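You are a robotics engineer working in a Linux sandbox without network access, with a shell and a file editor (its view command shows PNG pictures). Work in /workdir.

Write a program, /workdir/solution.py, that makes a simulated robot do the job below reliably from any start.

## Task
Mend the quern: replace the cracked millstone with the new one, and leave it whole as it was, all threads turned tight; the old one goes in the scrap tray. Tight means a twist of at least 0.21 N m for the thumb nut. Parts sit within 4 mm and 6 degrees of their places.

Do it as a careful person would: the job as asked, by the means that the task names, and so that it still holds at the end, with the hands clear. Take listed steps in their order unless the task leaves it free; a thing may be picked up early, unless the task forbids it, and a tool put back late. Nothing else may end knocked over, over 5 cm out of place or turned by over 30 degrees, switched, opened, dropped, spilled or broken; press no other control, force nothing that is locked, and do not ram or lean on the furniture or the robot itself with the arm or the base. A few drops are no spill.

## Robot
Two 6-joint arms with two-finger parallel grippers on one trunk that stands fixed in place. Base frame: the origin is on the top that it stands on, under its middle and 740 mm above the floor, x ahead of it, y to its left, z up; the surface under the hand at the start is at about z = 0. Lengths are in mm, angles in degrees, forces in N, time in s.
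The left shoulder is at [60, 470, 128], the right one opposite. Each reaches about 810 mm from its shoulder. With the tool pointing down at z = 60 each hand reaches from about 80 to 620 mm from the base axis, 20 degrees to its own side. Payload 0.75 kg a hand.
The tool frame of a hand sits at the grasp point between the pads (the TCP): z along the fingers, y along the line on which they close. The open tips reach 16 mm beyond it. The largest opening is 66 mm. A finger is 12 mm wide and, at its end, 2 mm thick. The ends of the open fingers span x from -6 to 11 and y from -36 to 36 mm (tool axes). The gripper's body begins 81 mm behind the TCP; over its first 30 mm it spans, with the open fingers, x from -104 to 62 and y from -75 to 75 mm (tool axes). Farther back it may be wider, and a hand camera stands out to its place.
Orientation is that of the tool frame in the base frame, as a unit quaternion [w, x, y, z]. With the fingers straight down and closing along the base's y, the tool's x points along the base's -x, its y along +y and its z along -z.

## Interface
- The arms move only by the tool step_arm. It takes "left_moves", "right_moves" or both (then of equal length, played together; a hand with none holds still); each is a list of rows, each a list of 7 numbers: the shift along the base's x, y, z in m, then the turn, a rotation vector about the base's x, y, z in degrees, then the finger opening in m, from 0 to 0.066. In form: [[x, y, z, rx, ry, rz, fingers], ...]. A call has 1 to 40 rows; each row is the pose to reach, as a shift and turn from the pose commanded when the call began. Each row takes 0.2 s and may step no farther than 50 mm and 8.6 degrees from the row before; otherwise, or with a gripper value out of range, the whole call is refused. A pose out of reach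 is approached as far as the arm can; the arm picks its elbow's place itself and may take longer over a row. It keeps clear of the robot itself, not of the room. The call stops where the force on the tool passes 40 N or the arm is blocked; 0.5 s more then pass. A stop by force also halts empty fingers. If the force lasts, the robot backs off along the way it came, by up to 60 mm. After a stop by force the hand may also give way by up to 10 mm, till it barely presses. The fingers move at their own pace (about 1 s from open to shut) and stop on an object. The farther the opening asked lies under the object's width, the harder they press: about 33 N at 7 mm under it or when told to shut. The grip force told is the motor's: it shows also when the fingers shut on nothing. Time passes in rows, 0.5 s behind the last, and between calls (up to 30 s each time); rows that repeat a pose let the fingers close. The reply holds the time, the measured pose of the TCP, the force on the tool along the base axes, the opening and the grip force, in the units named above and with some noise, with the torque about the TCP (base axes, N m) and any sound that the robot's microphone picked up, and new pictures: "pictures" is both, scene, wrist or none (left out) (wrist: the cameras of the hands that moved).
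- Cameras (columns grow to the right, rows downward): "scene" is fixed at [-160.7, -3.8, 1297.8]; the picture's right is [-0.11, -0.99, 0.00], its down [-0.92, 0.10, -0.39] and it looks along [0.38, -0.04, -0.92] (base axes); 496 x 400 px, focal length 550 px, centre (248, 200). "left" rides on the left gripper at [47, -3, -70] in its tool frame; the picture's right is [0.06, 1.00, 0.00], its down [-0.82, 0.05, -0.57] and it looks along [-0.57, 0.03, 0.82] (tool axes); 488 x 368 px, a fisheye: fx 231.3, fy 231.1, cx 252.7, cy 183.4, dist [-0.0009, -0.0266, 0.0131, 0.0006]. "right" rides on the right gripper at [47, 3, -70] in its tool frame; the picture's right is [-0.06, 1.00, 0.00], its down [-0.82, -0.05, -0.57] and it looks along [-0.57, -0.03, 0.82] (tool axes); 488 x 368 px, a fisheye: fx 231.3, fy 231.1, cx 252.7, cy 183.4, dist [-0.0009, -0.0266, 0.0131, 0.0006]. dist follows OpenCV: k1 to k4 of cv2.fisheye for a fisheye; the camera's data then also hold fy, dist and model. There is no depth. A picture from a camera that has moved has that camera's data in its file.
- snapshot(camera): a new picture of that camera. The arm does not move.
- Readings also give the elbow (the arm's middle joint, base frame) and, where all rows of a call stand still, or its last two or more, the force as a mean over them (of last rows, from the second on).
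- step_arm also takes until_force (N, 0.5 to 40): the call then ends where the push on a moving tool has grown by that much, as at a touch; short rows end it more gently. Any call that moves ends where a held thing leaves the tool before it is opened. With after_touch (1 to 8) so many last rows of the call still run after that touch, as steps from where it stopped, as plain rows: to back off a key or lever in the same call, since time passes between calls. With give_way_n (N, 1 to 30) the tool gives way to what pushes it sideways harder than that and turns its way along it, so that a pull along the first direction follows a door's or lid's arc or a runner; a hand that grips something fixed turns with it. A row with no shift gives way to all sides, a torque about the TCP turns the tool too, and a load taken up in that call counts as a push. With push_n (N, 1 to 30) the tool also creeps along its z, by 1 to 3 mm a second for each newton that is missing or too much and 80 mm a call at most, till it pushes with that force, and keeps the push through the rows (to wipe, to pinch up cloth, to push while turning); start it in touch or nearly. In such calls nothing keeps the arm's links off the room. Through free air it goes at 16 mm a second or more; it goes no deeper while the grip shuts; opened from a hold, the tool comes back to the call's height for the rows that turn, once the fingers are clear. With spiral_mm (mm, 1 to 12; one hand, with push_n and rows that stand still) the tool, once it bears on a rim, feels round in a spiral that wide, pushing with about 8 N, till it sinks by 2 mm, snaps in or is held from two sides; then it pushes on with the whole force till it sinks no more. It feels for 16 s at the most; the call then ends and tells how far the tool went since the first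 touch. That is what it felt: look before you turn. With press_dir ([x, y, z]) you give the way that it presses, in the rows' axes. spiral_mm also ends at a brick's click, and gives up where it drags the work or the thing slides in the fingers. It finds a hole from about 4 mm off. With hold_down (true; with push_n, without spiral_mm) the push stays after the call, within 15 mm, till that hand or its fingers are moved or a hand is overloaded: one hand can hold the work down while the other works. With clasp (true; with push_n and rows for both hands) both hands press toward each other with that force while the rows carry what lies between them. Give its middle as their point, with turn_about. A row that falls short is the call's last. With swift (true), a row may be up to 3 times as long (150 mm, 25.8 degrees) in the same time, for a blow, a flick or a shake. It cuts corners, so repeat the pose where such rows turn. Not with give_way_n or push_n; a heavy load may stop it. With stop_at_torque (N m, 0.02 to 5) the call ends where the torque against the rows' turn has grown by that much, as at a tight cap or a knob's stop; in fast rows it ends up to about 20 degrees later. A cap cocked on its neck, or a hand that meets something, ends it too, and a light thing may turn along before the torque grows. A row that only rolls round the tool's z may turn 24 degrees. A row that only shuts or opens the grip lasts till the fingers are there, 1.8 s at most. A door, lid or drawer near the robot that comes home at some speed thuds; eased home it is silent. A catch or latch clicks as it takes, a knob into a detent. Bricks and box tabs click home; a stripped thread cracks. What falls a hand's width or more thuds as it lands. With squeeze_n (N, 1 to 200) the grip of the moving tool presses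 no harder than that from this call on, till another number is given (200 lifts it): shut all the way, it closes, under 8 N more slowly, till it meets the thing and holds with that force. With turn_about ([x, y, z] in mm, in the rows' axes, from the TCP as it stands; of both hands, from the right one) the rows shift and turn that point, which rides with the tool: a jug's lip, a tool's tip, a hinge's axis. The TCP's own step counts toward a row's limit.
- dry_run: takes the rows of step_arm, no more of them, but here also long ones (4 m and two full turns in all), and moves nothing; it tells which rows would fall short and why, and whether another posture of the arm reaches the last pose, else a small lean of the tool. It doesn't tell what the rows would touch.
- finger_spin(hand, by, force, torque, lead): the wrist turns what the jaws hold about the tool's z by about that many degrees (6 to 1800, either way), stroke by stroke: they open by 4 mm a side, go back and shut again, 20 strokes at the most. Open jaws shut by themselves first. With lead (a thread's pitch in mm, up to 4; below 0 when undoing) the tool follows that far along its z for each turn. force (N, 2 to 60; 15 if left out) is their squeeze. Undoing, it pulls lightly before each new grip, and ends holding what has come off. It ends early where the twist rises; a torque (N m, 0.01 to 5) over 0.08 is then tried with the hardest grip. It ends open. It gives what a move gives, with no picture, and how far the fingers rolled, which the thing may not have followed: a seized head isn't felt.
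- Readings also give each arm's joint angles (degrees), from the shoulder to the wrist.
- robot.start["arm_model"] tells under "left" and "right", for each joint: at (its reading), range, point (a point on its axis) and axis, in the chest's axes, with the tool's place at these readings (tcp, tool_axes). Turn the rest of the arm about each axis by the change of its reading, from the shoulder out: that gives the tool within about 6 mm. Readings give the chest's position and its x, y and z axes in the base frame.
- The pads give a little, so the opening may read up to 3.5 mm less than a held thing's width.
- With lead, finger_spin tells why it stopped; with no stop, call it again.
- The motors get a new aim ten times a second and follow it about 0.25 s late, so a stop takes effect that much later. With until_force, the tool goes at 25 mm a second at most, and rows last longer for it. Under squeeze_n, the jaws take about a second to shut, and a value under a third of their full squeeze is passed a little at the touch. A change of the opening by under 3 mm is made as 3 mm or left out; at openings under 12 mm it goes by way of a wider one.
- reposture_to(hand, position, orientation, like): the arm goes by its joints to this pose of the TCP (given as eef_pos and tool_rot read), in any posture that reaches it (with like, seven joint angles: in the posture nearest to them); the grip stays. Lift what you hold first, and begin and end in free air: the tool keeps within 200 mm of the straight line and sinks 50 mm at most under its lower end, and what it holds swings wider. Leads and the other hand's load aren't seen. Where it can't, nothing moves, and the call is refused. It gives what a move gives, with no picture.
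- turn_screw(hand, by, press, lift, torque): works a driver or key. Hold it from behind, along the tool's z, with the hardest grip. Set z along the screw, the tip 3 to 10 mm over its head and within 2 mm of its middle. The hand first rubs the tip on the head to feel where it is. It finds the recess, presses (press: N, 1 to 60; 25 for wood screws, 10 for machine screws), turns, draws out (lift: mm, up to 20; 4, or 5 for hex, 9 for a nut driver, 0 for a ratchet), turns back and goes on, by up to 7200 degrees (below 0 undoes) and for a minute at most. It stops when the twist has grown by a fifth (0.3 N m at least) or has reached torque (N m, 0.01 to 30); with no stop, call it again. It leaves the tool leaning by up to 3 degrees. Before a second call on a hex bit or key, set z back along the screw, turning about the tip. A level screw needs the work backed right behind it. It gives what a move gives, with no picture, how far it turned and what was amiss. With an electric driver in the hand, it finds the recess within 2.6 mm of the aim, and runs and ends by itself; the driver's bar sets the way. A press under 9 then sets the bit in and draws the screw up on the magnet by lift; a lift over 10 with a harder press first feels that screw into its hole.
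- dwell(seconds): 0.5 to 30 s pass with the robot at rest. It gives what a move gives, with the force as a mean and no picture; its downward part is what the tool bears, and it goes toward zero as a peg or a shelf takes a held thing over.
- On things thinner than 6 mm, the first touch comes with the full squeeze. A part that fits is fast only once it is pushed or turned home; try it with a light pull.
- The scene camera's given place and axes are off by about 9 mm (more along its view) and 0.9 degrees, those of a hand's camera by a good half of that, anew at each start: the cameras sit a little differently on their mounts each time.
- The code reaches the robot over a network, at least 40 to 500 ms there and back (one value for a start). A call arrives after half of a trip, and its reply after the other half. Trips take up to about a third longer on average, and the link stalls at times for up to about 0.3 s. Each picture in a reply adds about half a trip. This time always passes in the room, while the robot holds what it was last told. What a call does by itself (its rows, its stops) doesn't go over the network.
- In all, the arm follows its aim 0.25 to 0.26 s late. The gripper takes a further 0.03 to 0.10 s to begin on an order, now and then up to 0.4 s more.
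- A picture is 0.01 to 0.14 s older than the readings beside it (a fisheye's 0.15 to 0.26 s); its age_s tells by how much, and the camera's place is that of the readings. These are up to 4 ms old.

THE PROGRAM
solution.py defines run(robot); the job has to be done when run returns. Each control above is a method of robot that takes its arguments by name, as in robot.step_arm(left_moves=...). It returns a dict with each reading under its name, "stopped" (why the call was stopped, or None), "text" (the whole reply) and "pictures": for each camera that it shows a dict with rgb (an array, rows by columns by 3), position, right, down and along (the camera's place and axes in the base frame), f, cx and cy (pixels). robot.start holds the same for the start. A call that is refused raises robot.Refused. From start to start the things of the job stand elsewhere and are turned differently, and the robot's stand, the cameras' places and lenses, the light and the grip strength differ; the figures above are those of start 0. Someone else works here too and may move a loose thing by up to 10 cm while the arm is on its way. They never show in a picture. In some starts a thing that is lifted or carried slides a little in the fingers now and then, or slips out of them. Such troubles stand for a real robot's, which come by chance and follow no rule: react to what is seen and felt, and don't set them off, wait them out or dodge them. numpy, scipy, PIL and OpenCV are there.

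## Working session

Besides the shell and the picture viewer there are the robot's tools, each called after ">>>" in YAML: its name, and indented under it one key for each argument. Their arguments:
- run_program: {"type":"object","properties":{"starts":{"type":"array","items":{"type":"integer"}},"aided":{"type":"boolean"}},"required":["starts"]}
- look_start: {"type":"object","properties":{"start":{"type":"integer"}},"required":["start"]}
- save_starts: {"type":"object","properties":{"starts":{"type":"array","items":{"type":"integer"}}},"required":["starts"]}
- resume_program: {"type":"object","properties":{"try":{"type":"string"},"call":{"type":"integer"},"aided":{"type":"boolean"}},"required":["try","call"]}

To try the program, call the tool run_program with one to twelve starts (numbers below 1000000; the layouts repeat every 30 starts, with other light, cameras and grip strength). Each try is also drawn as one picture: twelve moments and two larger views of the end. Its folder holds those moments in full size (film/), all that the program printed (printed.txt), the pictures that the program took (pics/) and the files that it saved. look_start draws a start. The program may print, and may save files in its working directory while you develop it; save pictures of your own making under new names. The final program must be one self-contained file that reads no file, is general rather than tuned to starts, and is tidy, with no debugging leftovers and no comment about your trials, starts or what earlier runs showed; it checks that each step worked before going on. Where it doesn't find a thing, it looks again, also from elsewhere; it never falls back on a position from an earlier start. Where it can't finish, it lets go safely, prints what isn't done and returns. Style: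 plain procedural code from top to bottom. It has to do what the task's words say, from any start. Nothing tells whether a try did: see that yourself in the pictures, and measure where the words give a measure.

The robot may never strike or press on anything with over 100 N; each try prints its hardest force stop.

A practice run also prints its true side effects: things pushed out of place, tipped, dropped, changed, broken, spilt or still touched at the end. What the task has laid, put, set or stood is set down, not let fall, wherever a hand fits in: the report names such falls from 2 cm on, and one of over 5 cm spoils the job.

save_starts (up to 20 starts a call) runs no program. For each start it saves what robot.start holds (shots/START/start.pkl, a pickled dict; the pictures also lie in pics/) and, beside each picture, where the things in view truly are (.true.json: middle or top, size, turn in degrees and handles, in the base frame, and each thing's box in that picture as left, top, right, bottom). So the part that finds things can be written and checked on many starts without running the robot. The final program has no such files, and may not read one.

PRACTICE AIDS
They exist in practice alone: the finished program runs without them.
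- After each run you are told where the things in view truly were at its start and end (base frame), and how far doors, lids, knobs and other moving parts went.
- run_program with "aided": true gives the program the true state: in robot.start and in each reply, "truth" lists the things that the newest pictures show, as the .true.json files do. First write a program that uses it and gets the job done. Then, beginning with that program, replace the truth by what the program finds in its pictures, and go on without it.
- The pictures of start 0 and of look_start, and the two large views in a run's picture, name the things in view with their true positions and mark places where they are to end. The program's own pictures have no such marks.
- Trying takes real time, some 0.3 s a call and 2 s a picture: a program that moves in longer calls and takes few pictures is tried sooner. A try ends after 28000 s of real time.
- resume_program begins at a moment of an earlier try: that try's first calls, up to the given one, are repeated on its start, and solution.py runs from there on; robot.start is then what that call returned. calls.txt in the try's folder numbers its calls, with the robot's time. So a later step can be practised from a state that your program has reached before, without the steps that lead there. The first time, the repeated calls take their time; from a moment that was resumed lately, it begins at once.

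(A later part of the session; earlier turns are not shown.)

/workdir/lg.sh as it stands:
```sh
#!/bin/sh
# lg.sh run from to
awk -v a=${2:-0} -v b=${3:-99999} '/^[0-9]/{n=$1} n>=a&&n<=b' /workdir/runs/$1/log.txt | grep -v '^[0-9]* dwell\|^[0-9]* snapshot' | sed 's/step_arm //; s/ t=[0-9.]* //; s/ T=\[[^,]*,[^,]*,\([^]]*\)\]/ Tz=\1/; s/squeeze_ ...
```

```bash
cd /workdir && sh lg.sh 038_start32 182 215 160; echo =======; sh lg.sh 038_start73 177 205 160
```

```text
182 l rows=6 at=[240. 227.1 197.9] tilt=[-0.8 -0.4] j7=-58.6 F=[-0.2, 0.3, -3.2] Tz= 0.01 w=52.2/0.1
183 l rows=12 at=[306.5 59.6 192.2] tilt=[0.2 0.1] j7=-45.3 F=[-2.5, 5.4, -2.2] Tz= -0.01 w=52.2/0.1
184 l rows=2 at=[305.4 58.6 178. ] tilt=[0.1 0.2] j7=-45.3 F=[3.7, -6.8, 1.5] Tz= -0.01 w=52.2/0.0
 quern seen 0.84 [306.5 62.5 10.6] yaw -106.7 tilt 0.0
 crank seen 0.28 [306.3 62.5 118. ] yaw -104.8 tilt 0.0 change [-0.2 -0. 4.1 0. 0. 1.9]
187 l rows=3 at=[304.7 60.6 200.3] tilt=[0.3 0. ] j7=-45.4 F=[-2.5, 5.2, -2.1] Tz= 0.0 w=52.2/0.0
188 l rows=18 at=[277. 329.7 236.1] tilt=[-0.1 -1.2] j7=-0.1 F=[2.6, -2.9, 1.3] Tz= -0.01 w=52.2/0.1
189 l rows=16 at=[247.4 567.5 247.6] tilt=[-0.3 0.4] j7=2.1 F=[-1.8, -1.6, -1.0] Tz= 0.03 w=52.2/0.1
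 quern seen 0.58 [305.7 63.8 10.9] yaw -106.6 tilt 0.0
192 l rows=18 at=[276.5 329.7 221.5] tilt=[0.7 0.9] j7=-0.7 F=[-2.5, 1.7, -1.1] Tz= 0.01 w=52.2/0.0
193 l rows=21 at=[302.5 57.5 189.1] tilt=[ 0.1 -0. ] j7=-45.3 F=[-2.9, 5.7, -2.1] Tz= 0.03 w=52.2/0.0
194 l rows=2 at=[303.7 58. 182.4] tilt=[ 0.1 -0. ] j7=-45.4 F=[1.9, -4.3, 1.6] Tz= 0.0 w=52.2/0.1
 quern seen 0.81 [306.4 62.1 10.9] yaw -106.6 tilt 0.0
 crank seen 0.28 [306.1 62.3 119.9] yaw -104.7 tilt 0.0 change [-0.3 0.2 5.8 -0. -0. 1.9]
197 l rows=2 at=[303.7 59.9 197.4] tilt=[0.6 0.4] j7=-45.8 F=[-4.0, 5.5, -2.9] Tz= -0.06 w=52.2/0.2
198 l rows=18 at=[277.3 330.2 234.8] tilt=[-0.3 -1. ] j7=-0.6 F=[2.3, -2.6, 0.6] Tz= 0.01 w=52.2/0.0
199 l rows=16 at=[246.9 567.5 247.9] tilt=[-0.2 0.5] j7=2.5 F=[-2.5, -1.3, -1.9] Tz= 0.03 w=52.2/0.1
 quern seen 0.60 [305.6 63.9 11.1] yaw -106.7 tilt 0.0
202 l rows=18 at=[274.3 328.9 220.2] tilt=[0.7 0.7] j7=0.4 F=[-3.0, 1.2, -2.2] Tz= 0.04 w=52.2/0.1
203 l rows=21 at=[305.8 57.1 189.3] tilt=[0.3 0. ] j7=-45.3 F=[-3.6, 6.2, -2.2] Tz= 0.01 w=52.2/0.2
204 l rows=2 at=[304.3 58. 172.1] tilt=[0.6 0.4] j7=-46.0 F=[3.1, -6.7, 1.4] Tz= 0.03 w=52.2/0.1
 quern seen 0.80 [306.4 62.4 10.8] yaw -106.7 tilt 0.0
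 crank seen 0.26 [306.2 62.2 118.1] yaw -104.9 tilt 0.0 change [-0.2 -0.3 4.1 0. 0. 1.7]
207 l rows=3 at=[304. 61.3 200.9] tilt=[0.9 0.6] j7=-46.3 F=[-3.6, 5.6, -2.9] Tz= 0.0 w=52.2/0.1
208 l rows=18 at=[277.7 329.7 235.6] tilt=[-0.1 -0.7] j7=-0.7 F=[2.4, -0.8, 1.9] Tz= -0.02 w=52.2/0.1
209 l rows=16 at=[247.1 569.6 248.2] tilt=[-0.2 0.8] j7=1.9 F=[-1.9, -1.3, -2.2] Tz= 0.02 w=52.2/0.2
 quern seen 0.59 [305.6 63.9 11.1] yaw -106.6 tilt 0.0
212 l rows=18 at=[273.3 330.2 220.6] tilt=[0.8 0.8] j7=0.1 F=[-2.6, 1.4, -1.7] Tz= 0.05 w=52.2/0.1
213 l rows=21 at=[304.4 60.3 190.3] tilt=[-0. -0.1] j7=-45.8 F=[-2.3, 5.5, -1.7] Tz= -0.02 w=52.2/0.1
214 l rows=2 at=[305. 58.5 183.5] tilt=[-0.5 -0.2] j7=-45.6 F=[2.8, -4.9, 1.7] Tz= 0.02 w=52.2/0.1
=======
177 l rows=6 at=[326.8 265.4 193. ] tilt=[ 0.3 -0.1] j7=3.2 F=[0.5, -1.4, -1.8] Tz= 0.0 w=51.4/0.0
178 l rows=9 at=[255.6 79.2 190.7] tilt=[0.3 0.4] j7=-18.6 F=[0.0, 3.3, -1.0] Tz= 0.01 w=51.4/0.1
179 l rows=2 at=[257.6 75.9 179.7] tilt=[-0.2 -0. ] j7=-18.6 F=[-0.6, -1.0, 1.7] Tz= -0.03 w=51.4/0.0
 quern seen 0.77 [257.1 80.7 10.8] yaw -83.4 tilt 0.0
 crank seen 0.24 [257.1 80.7 115.5] yaw -83.1 tilt 0.0 change [ 0. -0.1 1.5 0. 0. 0.4]
182 l rows=3 at=[258. 76.1 201.1] tilt=[0. 0.1] j7=-18.3 F=[-0.4, 0.0, -3.2] Tz= -0.03 w=51.4/0.1
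183 l rows=24 at=[288.7 441.3 254.6] tilt=[ 0.1 -0.8] j7=1.9 F=[1.6, 0.5, -0.5] Tz= -0.01 w=51.4/0.0
 quern seen 0.74 [257.7 80.9 10.8] yaw -83.7 tilt 0.0
186 l rows=17 at=[257.6 77.6 189.1] tilt=[0.4 0. ] j7=-18.5 F=[-2.6, 3.4, -2.4] Tz= 0.01 w=51.4/0.2
187 l rows=2 at=[257.9 77. 179. ] tilt=[ 0.2 -0.1] j7=-18.5 F=[1.8, -4.6, 1.6] Tz= 0.0 w=51.4/0.1
 quern seen 0.76 [257.3 80.7 10.7] yaw -83.5 tilt 0.0
 crank seen 0.23 [257.2 80.8 117.3] yaw -82.7 tilt 0.0 change [-0.1 0.1 3.4 -0. 0. 0.7]
190 l rows=3 at=[257.6 77.9 201.1] tilt=[0.3 0.2] j7=-18.5 F=[1.1, -0.1, -2.8] Tz= 0.03 w=51.4/0.1
191 l rows=24 at=[287.8 439.9 255.9] tilt=[-0.2 -1. ] j7=1.9 F=[1.4, -1.4, -1.1] Tz= 0.01 w=51.4/0.0
 quern seen 0.74 [257.7 80.9 10.6] yaw -83.7 tilt 0.0
194 l rows=17 at=[258.7 76.1 191.5] tilt=[0.1 0.2] j7=-18.9 F=[-2.3, 3.1, -1.3] Tz= 0.02 w=51.4/0.0
195 l rows=2 at=[258.5 77. 177.4] tilt=[0.3 0.2] j7=-19.0 F=[3.0, -5.5, 1.6] Tz= 0.02 w=51.4/0.0
 quern seen 0.79 [257.4 80.6 10.7] yaw -83.4 tilt 0.1
 crank seen 0.22 [257.6 80.6 116. ] yaw -83.0 tilt 0.0 change [ 0.2 0. 2.1 -0. 0. 0.5]
198 l rows=3 at=[258. 77.6 203. ] tilt=[0. 0.1] j7=-18.9 F=[0.5, -0.9, -2.1] Tz= -0.05 w=51.4/0.1
199 l rows=24 at=[287.3 441.5 255.8] tilt=[-0.2 -1.2] j7=1.8 F=[1.5, -0.1, -1.0] Tz= -0.05 w=51.4/0.1
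 quern seen 0.74 [257.7 80.9 10.7] yaw -83.8 tilt 0.0
202 l rows=17 at=[256.8 80. 193.4] tilt=[-0. 0.] j7=-18.5 F=[-2.1, 3.5, -2.3] Tz= 0.0 w=51.4/0.1
203 l rows=2 at=[258.5 77. 180.7] tilt=[-0.2 -0.2] j7=-19.0 F=[-0.2, 0.3, 0.7] Tz= -0.01 w=51.4/0.0
 quern seen 0.80 [257.5 80.4 10.9] yaw -83.4 tilt 0.1
 crank seen 0.22 [257.9 79.8 113.4] yaw -83.2 tilt 0.0 change [ 0.3 -0.5 -0.7 0. 0. 0.2]
```

```bash
cd /workdir && sh lg.sh 038_start74 350 400 160; echo =======; sh lg.sh 038_start64 275 290 160
```

```text
350 l rows=2 at=[327.6 97.5 170.8] tilt=[-10.1 -20.2] j7=38.1 F=[-0.3, -1.0, -2.8] Tz= -0.01 w=51.8/0.0
351 l rows=8 at=[263.1 251.4 173.5] tilt=[-2. 0.4] j7=47.0 F=[2.4, -2.8, -0.6] Tz= -0.01 w=51.8/0.0
352 l rows=5 at=[261.5 254. 115.2] tilt=[-1.3 1.8] j7=46.3 F=[0.8, -0.2, 2.2] Tz= 0.01 w=51.8/0.1
 crank seen 0.74 [258.8 252.9 12.2] yaw -0.5 tilt 2.0 change [-0.2 0.5 0.1 0. 0.1 -0.1]
355 l rows=5 at=[261.6 253.9 55.4] tilt=[-1.6 1.6] j7=45.2 F=[0.1, -0.2, 1.8] Tz= 0.03 w=51.8/0.1
 crank seen 0.69 [259.4 253. 10.9] yaw -0.3 tilt 1.4 change [ 0.6 0.1 -1.2 0.5 -0.3 0.2]
358 l rows=4 at=[261.7 253.2 33.3] tilt=[-1. 1.2] j7=46.0 F=[-0.6, 0.0, 0.6] Tz= -0.04 w=51.8/0.0
359 l rows=2 at=[261. 253.8 28.3] tilt=[-0.3 1.5] j7=46.6 F=[-0.8, 0.8, 0.8] Tz= 0.0 w=51.8/0.1
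360 l rows=2 at=[262.4 252.9 31. ] tilt=[-0.8 0.9] j7=46.6 F=[1.6, -2.4, -2.0] Tz= 0.01 w=51.8/0.2
361 l rows=2 at=[262.9 253.4 29.5] tilt=[-0.9 1.3] j7=45.7 F=[-0.3, -0.1, 1.0] Tz= -0.02 w=51.8/0.0
 crank seen 0.62 [259.8 253. 10.1] yaw -0.2 tilt 1.2 change [ 0.4 0. -0.8 0.3 -0.1 0.1]
364 l rows=2 at=[262.9 253.6 28.6] tilt=[-0.8 1.3] j7=46.2 F=[1.4, -1.2, 4.0] Tz= 0.03 w=29.5/32.9
365 l rows=3 at=[262.1 254.8 37.8] tilt=[-0.7 1.5] j7=46.1 F=[1.2, -2.0, -5.3] Tz= -0.03 w=29.5/32.8
366 l rows=4 at=[262.9 253.6 54.3] tilt=[-0.9 1.2] j7=46.9 F=[-0.2, -0.1, -5.7] Tz= 0.03 w=29.5/33.1
 crank seen 0.76 [259.8 253.3 36.8] yaw 0.1 tilt 0.8 change [-0.2 0.6 -0.1 0.5 -0.2 -0.2]
369 l rows=6 at=[262.5 254.2 155.7] tilt=[-1.1 1. ] j7=48.0 F=[0.1, -0.3, -2.4] Tz= -0.01 w=0.0/22.7 STOPPED stopped in row 5 (left hand): the held thing left t
370 l rows=2 at=[262.6 254. 155.7] tilt=[-1.2 1. ] j7=47.9 F=[-0.1, 0.2, 0.6] Tz= -0.04 w=51.6/0.0
371 l rows=3 at=[261.7 254.4 189.3] tilt=[-1.9 0.2] j7=48.1 F=[0.5, -1.0, -1.9] Tz= -0.03 w=51.6/0.0
 crank seen 0.86 [258.4 235.9 12. ] yaw -0.2 tilt 0.9 change [ -0.9 -18.1 1. 0.7 0.6 -0.7]
374 l rows=3 at=[259.4 237. 169.4] tilt=[0.4 0.7] j7=50.7 F=[-1.3, 2.4, 0.5] Tz= 0.02 w=51.6/0.1
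375 l rows=5 at=[262.7 234.1 116.9] tilt=[0.4 0.3] j7=50.9 F=[1.1, -0.7, 2.0] Tz= -0.02 w=51.6/0.0
 crank seen 0.72 [343.6 211. 12.2] yaw 0.1 tilt 1.1 change [ 85.1 -25. 0.2 -0.6 0.5 0.3]
378 l rows=3 at=[262.1 235.2 171.2] tilt=[0.5 0.1] j7=51.1 F=[0.7, 0.0, -2.8] Tz= 0.0 w=51.6/0.0
379 l rows=5 at=[345.8 211.8 165.2] tilt=[0.3 0.9] j7=43.7 F=[-2.6, 1.9, -1.5] Tz= 0.0 w=51.6/0.0
380 l rows=5 at=[347.1 210.3 118.1] tilt=[0.2 1.4] j7=43.5 F=[0.1, -0.2, 1.7] Tz= -0.01 w=51.6/0.1
 crank seen 0.71 [345.5 210.3 11.2] yaw -0.1 tilt 1.9 change [ 2. -0.7 -0.9 -1. 0.5 -0.3]
383 l rows=6 at=[349. 210.6 53.2] tilt=[-0.6 1.4] j7=42.2 F=[0.1, 0.0, 1.9] Tz= -0.02 w=51.6/0.1
 crank seen 0.64 [345.8 210.1 10.8] yaw -0.2 tilt 1.9 change [ 0.2 -0.2 -0.4 -0.4 -0.2 -0.1]
386 l rows=4 at=[350. 209.3 46. ] tilt=[-2.1 1.2] j7=39.6 F=[-10.2, 11.9, 32.5] Tz= -0.33 w=49.9/0.1
387 l rows=2 at=[350. 209.3 45.7] tilt=[-2.4 1. ] j7=39.6 F=[-9.5, 11.4, 32.7] Tz= -0.32 w=49.9/0.0
 crank seen 0.66 [346.1 210.1 10.1] yaw -0.1 tilt 1.7 change [ 0.3 0. -0.7 0.4 -0. 0.1]
390 l rows=4 at=[348.3 210.9 71.2] tilt=[-1.8 1.9] j7=41.2 F=[1.5, 0.8, -2.1] Tz= 0.05 w=51.6/0.1
391 l rows=3 at=[349.9 211.2 113.3] tilt=[-0.8 1.7] j7=42.4 F=[1.3, -1.6, -2.3] Tz= 0.0 w=51.6/0.0
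 crank seen 0.71 [345.7 210.2 11.3] yaw -0.2 tilt 2.1 change [-0.3 0. 1.2 -0.5 0.2 -0.1]
394 l rows=5 at=[349.4 209.3 56.2] tilt=[-1.2 1.2] j7=41.6 F=[0.9, -1.0, 1.5] Tz= -0.01 w=51.6/0.0
 crank seen 0.67 [346.2 209.9 10.4] yaw -0.2 tilt 1.9 change [ 0.4 -0.3 -0.9 -0. -0.3 -0. ]
397 l rows=4 at=[349.6 208.7 45.9] tilt=[-2.1 0.9] j7=39.5 F=[-10.6, 12.0, 33.2] Tz= -0.36 w=49.9/0.1
398 l rows=2 at=[349.7 208.7 45.9] tilt=[-2.2 0.9] j7=39.4 F=[-10.0, 11.6, 31.4] Tz= -0.35 w=49.9/0.1
 crank seen 0.64 [345.9 209.8 10.2] yaw -0.2 tilt 1.6 change [-0.3 -0.1 -0.3 0.6 0.1 -0.1]
=======
275 r rows=5 at=[ 264.8 -173.8 207.1] tilt=[ 17.9 -17. ] j7=9.8 F=[-0.2, 0.6, -2.7] Tz= 0.01 w=51.9/0.0
276 r rows=13 at=[ 289.9 -439.8 250.2] tilt=[-0.1 -0.3] j7=-4.8 F=[-2.0, -0.7, -3.3] Tz= 0.01 w=51.9/0.1
277 l rows=24 at=[168.9 142.9 136. ] tilt=[0.6 0.1] j7=7.3 F=[-0.7, 2.5, -1.2] Tz= 0.02 w=52.5/0.1
 new millstone seen 0.59 [170.9 144.3 10.7] yaw 99.6 tilt 11.5 change [ 0.9 -0.7 -0.3 0. -11.5 -2.2]
 stone tilt 0.78 [171.4 144.2 10.8] yaw 99.5 tilt 13.1
 stone turn [(-139, np.float64(30.0)), (-20, np.float64(16.9)), (100, np.float64(12.9))]
280 l rows=14 at=[160.1 140.7 143.7] tilt=[-8.4 -4. ] j7=-67.6 F=[1.8, -3.3, -0.2] Tz= 0.04 w=52.5/0.2
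281 l rows=6 at=[159.3 143.8 77.9] tilt=[-7.7 -3.7] j7=-67.6 F=[-0.7, -0.8, 2.3] Tz= 0.0 w=52.5/0.1
 new millstone seen 0.84 [170.5 144.2 10.5] yaw -139.0 tilt 13.0 change [-0.9 -0.1 -0.4 0.3 0.2 0.3]
 stone tilt 0.80 [170.6 144.2 10.6] yaw -139.0 tilt 13.2
 stone turn [(-139, np.float64(35.7)), (-20, np.float64(12.7)), (100, np.float64(12.8))]
 calls 283 real 676 cpu 33
```

```bash
cd /workdir; ls; wc -l src/*; cat src/a_head.py src/b_pose.py src/c_motion.py
```

```text
__pycache__
an1.py
an2.py
body.py
build.sh
cal.py
cmdq.py
col.py
core.py
dev.py
dims.py
drift.py
e1.py
e2.py
e3.py
e4.py
e5.py
e6.py
ed.py
errmodel.py
final.py
fitall.py
geo.py
hx.py
lg.sh
model.pkl
mont.py
p1.py
pics
rows.py
runs
sc.py
sc2.py
shots
sm.py
solution.py
src
src_v1
start0
stub.py
t1.py
t10.py
t11.py
t12.py
t13.py
t2.py
t3.py
t4.py
t5.py
t6.py
t7.py
t8.py
t9.py
t_tilt.py
v
vis.py
vw.py
   61 src/a_head.py
  156 src/b_pose.py
  192 src/c_motion.py
  259 src/d_vision.py
  105 src/e_calib.py
  160 src/f_parts.py
  420 src/g_hands.py
  182 src/h_job.py
 1535 total
"""Mend the quern: nut and crank off, cracked stone to the tray, new stone on, crank and nut back.

Each arm first calibrates itself on pictures of the quern. Parts are found by fitting their
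outlines to the pictures. Lengths are in mm, angles in degrees, poses are 4 x 4 matrices.
"""
from contextlib import suppress
from types import SimpleNamespace

import cv2
import numpy as np
from scipy.optimize import least_squares

HANDS = ("left", "right")
OPEN, JAWS, NUT_JAWS = 66.0, 52.0, 44.0      # finger openings: widest, round a part, round the mounted nut
STROKE = 160.0                 # the wrist rolls this far to either side
SEATED, TIGHT = 0.15, 0.36     # N m: the twist that ends a stroke, and the one that the nut is given
TIP = 16.0                     # the fingers reach this far beyond the TCP
BOARD_Z = 11.0
SLIDE = 28                     # pixels that an outline is slid in a search
DOWN = np.diag([-1.0, 1.0, -1.0, 1.0])

# Solids in a part's own frame, whose origin is the middle of its underside:
# ("box", x0, x1, y0, y1, z0, z1), ("rod", x, y, radius, z0, z1) and ("tube" or "lip", inner, outer, z0, z1).
# A "spot" (given like a rod) is a round hole in a face, a "slot" (given like a box) a square one.
BASE = [("box", -78, 78, -78, 78, 0, 26.1), ("tube", 59, 63.3, 26.1, 47), ("lip", 56.1, 64.9, 45, 53.7),
        ("rod", 0, 0, 45.9, 26.1, 54), ("rod", 0, 0, 5, 54, 125.5)]
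STONE = [("rod", 0, 0, 45, 0, 23), ("rod", 0, 0, 13, 23, 48.8), ("box", -8, 8, -8, 8, 48.8, 56.8),
         ("spot", 17.3, 10, 3.5, 23.2, 23.2), ("spot", -17.3, 10, 3.5, 23.2, 23.2), ("spot", 0, -20, 3.5, 23.2, 23.2)]
CRANK = [("box", -14.8, 14.8, -14.8, 14.8, 0, 9.1), ("slot", -8.2, 8.2, -8.2, 8.2, 9.1, 9.1),
         ("box", -63, 84.6, -7.8, 7.8, 0, 8), ("rod", -63.3, 0, 18.5, 0, 14.3), ("rod", 75.3, 0, 9.7, 24, 44.1)]
NUT = [("rod", 0, 0, 14.9, 2.5, 12.4), ("spot", 0, 0, 5.2, 12.6, 12.6)]
TRAY = [("box", -67.5, 67.5, -67.5, 67.5, 0, 22)]
STONE_SEAT, CRANK_SEAT, NUT_SEAT, SPINDLE_TOP = 54.0, 103.2, 112.2, 127.0     # heights over the base's underside

# A finger, as x, y (outward from its pad) and z in the tool frame: its end and the corners of its hull.
FINGER_END = [(8, 0, 16), (-2, 0, 16)]
FINGER_HULL = [(9, 0, 16), (-2.5, 0, 16), (9, 2, 16), (-16, 0, -70), (22, 0, -70), (22, 45, -55), (22, 34, -36)]
CAMERA_HULL = [(x, y, -55) for x in (35, 70) for y in (-20, 20)]

INWARD = 77.0                  # the first joint turns this far before the arm meets the trunk
SLACK = np.array([0.25, 1.6, 0.3, 0.1, 0.1, 0.4])    # friction band of each joint
LEAD = 4.2                     # a command that leads the shoulder by more lifts no harder
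BURDEN = 415.0                 # the longest lever at which the shoulder lifts a stone with ease
SAG = np.array([0.0, 0.1, -0.45, 0.0, 0.0, 0.0])     # bend of each joint at 300 mm of lever

# Calibration views: lean, roll, swing round the quern and distance.
VIEWPOINTS = [(0, 0, 0, 170), (0, 80, 0, 0), (0, 160, 0, 0), (32, 150, 0, 0), (30, 50, 35, 0), (38, 0, 0, 170),
              (30, -50, -35, 0), (0, -150, 0, 0), (0, -70, 0, 0), (10, 0, 0, 0)]
LOOKOUTS = [(250, 330), (170, 250), (330, 170), (220, 110)]     # where a hand looks for a lost part: x and y to its side

S = SimpleNamespace()                                # what is known in this run


class Stuck(Exception):
    """A step that could not be done."""


class Slipped(Exception):
    """The held part has left the fingers."""


# ---------------------------------------------------------------- poses and kinematics

def pose(shift=(0, 0, 0), turn=(0, 0, 0)):
    T = np.eye(4)
    T[:3, :3] = cv2.Rodrigues(np.radians(np.array(turn, float)))[0]
    T[:3, 3] = shift
    return T


def step(v):
    return pose(v[:3], v[3:])


def up(z):
    return pose((0, 0, z))


def spin(angle):
    return pose(turn=(0, 0, angle))


def inv(T):
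    return np.linalg.inv(T)


def put(T, points):
    return np.asarray(points, float) @ T[:3, :3].T + T[:3, 3]


def rotvec(R):
    v = np.array([R[2, 1] - R[1, 2], R[0, 2] - R[2, 0], R[1, 0] - R[0, 1]]) / 2
    sine, cosine = np.linalg.norm(v), (R[0, 0] + R[1, 1] + R[2, 2] - 1) / 2
    if cosine < -0.9:
        return np.degrees(cv2.Rodrigues(R[:3, :3].copy())[0].ravel())
    return np.degrees(v * (np.arctan2(sine, cosine) / sine if sine > 1e-9 else 1.0))


def gap(A, B):
    """Shift and turn, in the outer frame, that take pose B to pose A."""
    return np.r_[A[:3, 3] - B[:3, 3], rotvec(A[:3, :3] @ B[:3, :3].T)]


def moved(T, v):
    M = pose(turn=v[3:]) @ T
    M[:3, 3] = T[:3, 3] + v[:3]
    return M


def wrap(angle, period=360.0):
    return (angle + period / 2) % period - period / 2


def yaw_of(T):
    return np.degrees(np.arctan2(T[1, 0], T[0, 0]))


def tilt_of(T):
    return np.degrees(np.arccos(np.clip(T[2, 2], -1, 1)))


def apart(A, B):
    return np.hypot(*(A[:2, 3] - B[:2, 3]))


def forward(arm, q):
    """Tool pose and Jacobian (per degree) at the joint angles q."""
    T, axes, points = np.eye(4), [], []
    for axis, point, angle in zip(arm.axes, arm.points, q - arm.zero):
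        axes.append(T[:3, :3] @ axis)
        points.append(put(T, point))
        joint = pose(turn=axis * angle)
        joint[:3, 3] = point - joint[:3, :3] @ point
        T = T @ joint
    T = T @ arm.tool
    return T, np.c_[np.radians(np.cross(axes, T[:3, 3] - np.array(points))), axes].T


def inverse(arm, T, q):
    """Joint angles near q for the tool pose T, or None."""
    for _ in range(40):
        now, J = forward(arm, q)
        change = np.linalg.solve(J.T @ J + 1e-4 * np.eye(6), J.T @ gap(T, now))
        q = q + change * min(1.0, 25.0 / (abs(change).max() + 1e-9))
        if abs(change).max() < 1e-3:
            return q if np.linalg.norm(gap(T, now)) < 0.1 else None
    return None


def bend(arm, q):
    return SAG * forward(arm, q)[1][2] / np.radians(300.0)


def lever(arm, q):
    """How far from the shoulder the weight of the loaded arm acts."""
    return abs(np.degrees(forward(arm, q)[1][2] @ [0, 1, -0.36, 0, -0.27, 0]))


def true_pose(arm, q):
    return forward(arm, q + arm.offsets + bend(arm, q))[0]


def joints_for(arm, T):
    """Joint readings at which the tool truly is at T, or None if that is out of comfortable reach."""
    side = np.sign(arm.points[0][1])
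    q = np.array([-side * heading(arm, T), 10.0, 90.0, 0.0, 70.0, 0.0])
    q = inverse(arm, T, q)
    if q is None:
        return None
    q = wrap(q - arm.offsets - bend(arm, q))
    margin = np.array([3, 5, 13, 3, 3, 3])
    return q if ((q > arm.limits[:, 0] + margin) & (q < arm.limits[:, 1] - margin)).all() else None


def heading(arm, T):
    d = T[:2, 3] - arm.points[0][:2]
    return np.degrees(np.arctan2(d[1], d[0]))


def stretch(arm, T):
    return apart(T, pose(arm.points[0]))


def aim(arm, point, lean=0.0, roll=0.0):
    """Tool pose at a point: fingers down, leaning away from the shoulder, camera on the shoulder's side."""
    at = pose(point)
    return at @ spin(heading(arm, at)) @ pose(turn=(0, -lean, 0)) @ spin(roll) @ DOWN


def make_arm(hand, start):
    model, used = start["arm_model"][hand], [0, 1, 3, 4, 5, 6]
    chest = np.array(start["chest position"])
    tool = pose(np.array(model["tcp"]) + chest, rotvec(np.array(model["tool_axes"]).T))
    axes = np.array(model["axis"])[used]
    arm = SimpleNamespace(name=hand, tool=tool, axes=axes / np.linalg.norm(axes, axis=1, keepdims=True),
                          points=np.array(model["point"])[used] + chest, zero=np.array(model["at"])[used],
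                          limits=np.array(model["range"])[used], offsets=np.zeros(6), slack=SLACK / 2,
                          fingers=OPEN, load=None, held=None)
    arm.limits[0, 1] = INWARD
    read_arm(arm, start)
    arm.command = arm.q
    arm.mount = inv(arm.read) @ camera_pose(start["pictures"][hand])
    return arm


def read_arm(arm, reply):
    w, *v = np.array(reply[arm.name + "_tool_rot"], float)
    size = np.linalg.norm(v)
    arm.read = pose(reply[arm.name + "_eef_pos"], np.array(v) / size * 2 * np.degrees(np.arctan2(size, w)))
    rough = np.delete(reply[arm.name + "_joint angles"], 2)
    fine = inverse(arm, arm.read, rough)
    arm.q = rough if fine is None else fine
    arm.at = true_pose(arm, arm.q)
    arm.width = reply[arm.name + "_grip_width"]
    arm.force, arm.twist = reply[arm.name + "_wrist_force"], reply[arm.name + "_torque"][2]


# ---------------------------------------------------------------- motion

def call(control, **arguments):
    reply = getattr(S.robot, control)(**arguments)
    for arm in S.arms.values():
        read_arm(arm, reply)
        if arm.load is not None:
            arm.load.at = arm.at @ arm.held
    return reply


def lead(arm):
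    """How far the command leads the joints, friction aside."""
    return arm.command - arm.q - arm.slack


def send(arm, goals, offset=None, **options):
    """Plays joint goals, one a row, and takes up each joint's friction ahead of its move.

    The command leads the goals by offset; if none is given, by as much as it leads the joints now."""
    last, origin, rows = arm.q, forward(arm, arm.command)[0], []
    offset = lead(arm) if offset is None else offset
    offset[1] = max(offset[1], -LEAD)
    for q in goals:
        arm.slack = np.clip(arm.slack + 8 * (q - last), 0, SLACK)
        before, arm.command, last = arm.command, q + offset + arm.slack, q
        stride = np.linalg.norm(gap(forward(arm, arm.command)[0], forward(arm, before)[0]).reshape(2, 3), axis=1)
        limit = [47, 23 if np.allclose(before[:5], arm.command[:5]) else 8]
        for command in np.linspace(before, arm.command, int(max(stride / limit)) + 2)[1:]:
            change = gap(forward(arm, command)[0], origin)
            rows.append([*map(float, change / [1000, 1000, 1000, 1, 1, 1]), arm.fingers / 1000])
    reply = call("step_arm", **{arm.name + "_moves": rows}, pictures="none", **options)
    if "out of reach" in reply["text"] or "push_n" in options:
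        arm.command = arm.q + offset + arm.slack
    arm.slack = np.clip(arm.slack + last - arm.q, 0, SLACK)
    if reply["stopped"]:
        arm.command, arm.slack = arm.q - [0, 0.4, 0.2, 0, 0, 0], SLACK * [0.5, 1, 1, 0.5, 0.5, 0.5]
    return reply


def path(arm, start, end, pace):
    """Joint goals that take the tool along a straight line, easing in at the end.

    An outstretched arm goes slowly, the more so with a heavy load."""
    a, b = true_pose(arm, start)[:3, 3], true_pose(arm, end)[:3, 3]
    count, goals = int(np.linalg.norm(b - a) / pace) + 1, [start]
    for f in np.r_[np.arange(1, count), count - 0.3, count] / count:
        q = start + f * (end - start)
        straight = inverse(arm, pose(a + f * (b - a) - true_pose(arm, q)[:3, 3]) @ forward(arm, q)[0], q)
        q = q if straight is None or abs(straight - q).max() > 25 else straight
        change = forward(arm, q)[1] * (q - goals[-1])
        rate = max(0.25, (q[2] - 25) / 50) * (1 if arm.load is not None and arm.load.heavy else 4)
        pieces = max(np.linalg.norm(change[:3].sum(1)) / 32, np.linalg.norm(change[3:].sum(1)) / 6,
                     *abs(q - goals[-1]) / np.minimum(6, [6, rate, 2 * rate, 6, 6, 6]))
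        goals += list(np.linspace(goals[-1], q, int(pieces) + 2)[1:])
    return goals[1:]


def glide(arm, T, pace=25.0):
    """Moves the tool straight to T, aiming anew after each stretch. Returns the last reply."""
    end = joints_for(arm, T)
    if end is None:
        raise Stuck(f"the {arm.name} arm does not reach {np.round(T[:3, 3])}")
    for _ in range(12):
        goals = path(arm, arm.q, end, pace)
        reply = send(arm, goals if len(goals) <= 24 else goals[:18])
        if arm.load is not None:
            check_load(arm)
        if reply["stopped"] or len(goals) <= 24:
            break
    return reply


def settle(arm, T, across=0.6, along=1.0, tries=8):
    """Creeps to T, sparing the sticky shoulder and elbow where it can. Tells whether it got there."""
    weight, free = 1 / np.array([across, across, along, 0.7, 0.7, 0.7]), lead(arm)
    for left in range(tries, -1, -1):
        error = gap(T, arm.at) * weight
        if max(np.hypot(*error[:2]), abs(error[2]), np.hypot(*error[3:5]), abs(error[5])) < 1:
            return True
        if arm.force[2] > 9:
            send(arm, [arm.q] * 2, offset=free)
            break
        if left:
            J, options = forward(arm, arm.q)[1] * weight[:, None], []
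            for moving in ([1, 1, 1, 1, 1, 1], [1, 0, 1, 1, 1, 1], [1, 1, 0, 1, 1, 1], [1, 0, 0, 1, 1, 1]):
                change = np.linalg.lstsq(J * moving, error, rcond=None)[0]
                options.append((np.sum((error - J @ change) ** 2) + 0.3 * (moving[1] + moving[2]), change))
            change = 0.85 * min(options, key=lambda option: option[0])[1]
            change *= min(1, 8 / abs(change).max())
            count = 2 + int(np.linalg.norm(gap(T, arm.at)) / 5)
            send(arm, [arm.q + change * k / count for k in range(1, count + 1)])
    return False


def roll(arm, angle, pace=20.0, **options):
    """Turns the wrist alone; a positive angle is counter-clockwise from above."""
    turn = angle * np.sign(forward(arm, arm.q)[1][5, 5]) * np.eye(6)[5]
    calls = int(abs(angle) / 170) + 1
    for _ in range(calls):
        count = int(abs(angle) / calls / pace) + 1
        reply = send(arm, [arm.q + turn * k / count / calls for k in range(1, count + 1)], **options)
        if reply["stopped"]:
            break
    return reply


def rolled(arm):
    """How far the wrist stands from its middle, counter-clockwise from above."""
    return arm.q[5] * np.sign(forward(arm, arm.q)[1][5, 5])


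def grip(arm, opening, squeeze=200):
    """Opens or shuts the fingers where the hand stands. Returns their width."""
    arm.fingers = opening
    send(arm, [arm.q] * 2, squeeze_n=squeeze)
    return arm.width


def photo(arm=None):
    """A new view from a hand's camera, or from the scene camera."""
    call("dwell", seconds=0.5)
    camera = arm.name if arm else "scene"
    return make_view(S.robot.snapshot(camera=camera)["pictures"][camera], arm)


def leaned(arm, T):
    """The pose T, leaning away from the shoulder or toward the trunk as far as the arm needs to reach it."""
    outward, aside = spin(heading(arm, T))[:3, :2].T * [[-np.sign(arm.points[0][1])], [-1]]
    for lean in range(0, 40, 3):
        for axis in (aside, outward, (aside + outward) / np.sqrt(2)):
            if joints_for(arm, up(5) @ moved(T, np.r_[0, 0, 0, lean * axis])) is not None:
                return moved(T, np.r_[0, 0, 0, lean * axis])
    return T


def draw_in(arm):
    """Swings a stone in by the wrist, at its height, where it is too far out for the shoulder to lift."""
    goals = [arm.q]
    while lever(arm, goals[-1]) > BURDEN and len(goals) < 25:
        rise = forward(arm, goals[-1])[1][2]
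        goals.append(goals[-1] + [0, 0, -2 * rise[4] / rise[2], 0, 2, 0])
    if len(goals) > 1:
        send(arm, goals[1:])
        check_load(arm)


def travel(arm, T, pace=28.0):
    """Takes the tool, and what it holds, to T over whatever stands between; after a stop it rises again."""
    for _ in range(6):
        line = np.linspace(arm.at[:2, 3], T[:2, 3], 30)
        if np.linalg.norm(line[0] - line[-1]) > 12:
            near = np.linalg.norm(line - S.base.at[:2, 3], axis=1).min() < 170
            top = BOARD_Z + (65 if not near else CRANK_SEAT + 49 if S.crank.mounted else SPINDLE_TOP)
            height = top + 14 + (TIP if arm.load is None else arm.load.hang + 8 * arm.load.heavy)
            if arm.at[2, 3] < height - 6:
                glide(arm, leaned(arm, up(height + 2 - arm.at[2, 3]) @ arm.at), pace)
                continue
            if arm.load is not None and arm.load.heavy and stretch(arm, T) < stretch(arm, arm.at) - 30:
                draw_in(arm)
            if T[2, 3] < height - 3 and glide(arm, leaned(arm, up(height - T[2, 3]) @ T), pace)["stopped"]:
                continue
        if not glide(arm, T, pace if T[2, 3] > arm.at[2, 3] - 20 else 15)["stopped"]:
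            return
    raise Stuck(f"the {arm.name} arm's way is blocked")


def rest_pose(arm):
    """A pose beside the board; the farther to that side the scene camera stands, the farther out."""
    side = np.sign(arm.points[0][1])
    out = np.clip(480 + (side * S.eye[1] - 400) * 480 / S.eye[2], 440, 620)
    return aim(arm, (290 - 0.3 * (out - 440), side * out, 250))


def withdraw(arm):
    """Takes a hand up and out to its side, clear of the work and of the scene camera's view."""
    if apart(arm.at, rest_pose(arm)) > 40:
        if arm.at[2, 3] < 200:
            glide(arm, leaned(arm, up(205 - arm.at[2, 3]) @ arm.at))
        glide(arm, rest_pose(arm), 32)


def align_command(arm):
    """Sets the arm's commanded pose anew, so that the program knows it exactly."""
    T = forward(arm, arm.command)[0]
    turn = np.radians(rotvec(T[:3, :3]))
    half = np.linalg.norm(turn) / 2
    with suppress(S.robot.Refused):
        call("reposture_to", hand=arm.name, position=T[:3, 3].tolist(),
             orientation=[float(np.cos(half)), *(np.sin(half) / 2 / half * turn).tolist()])
```

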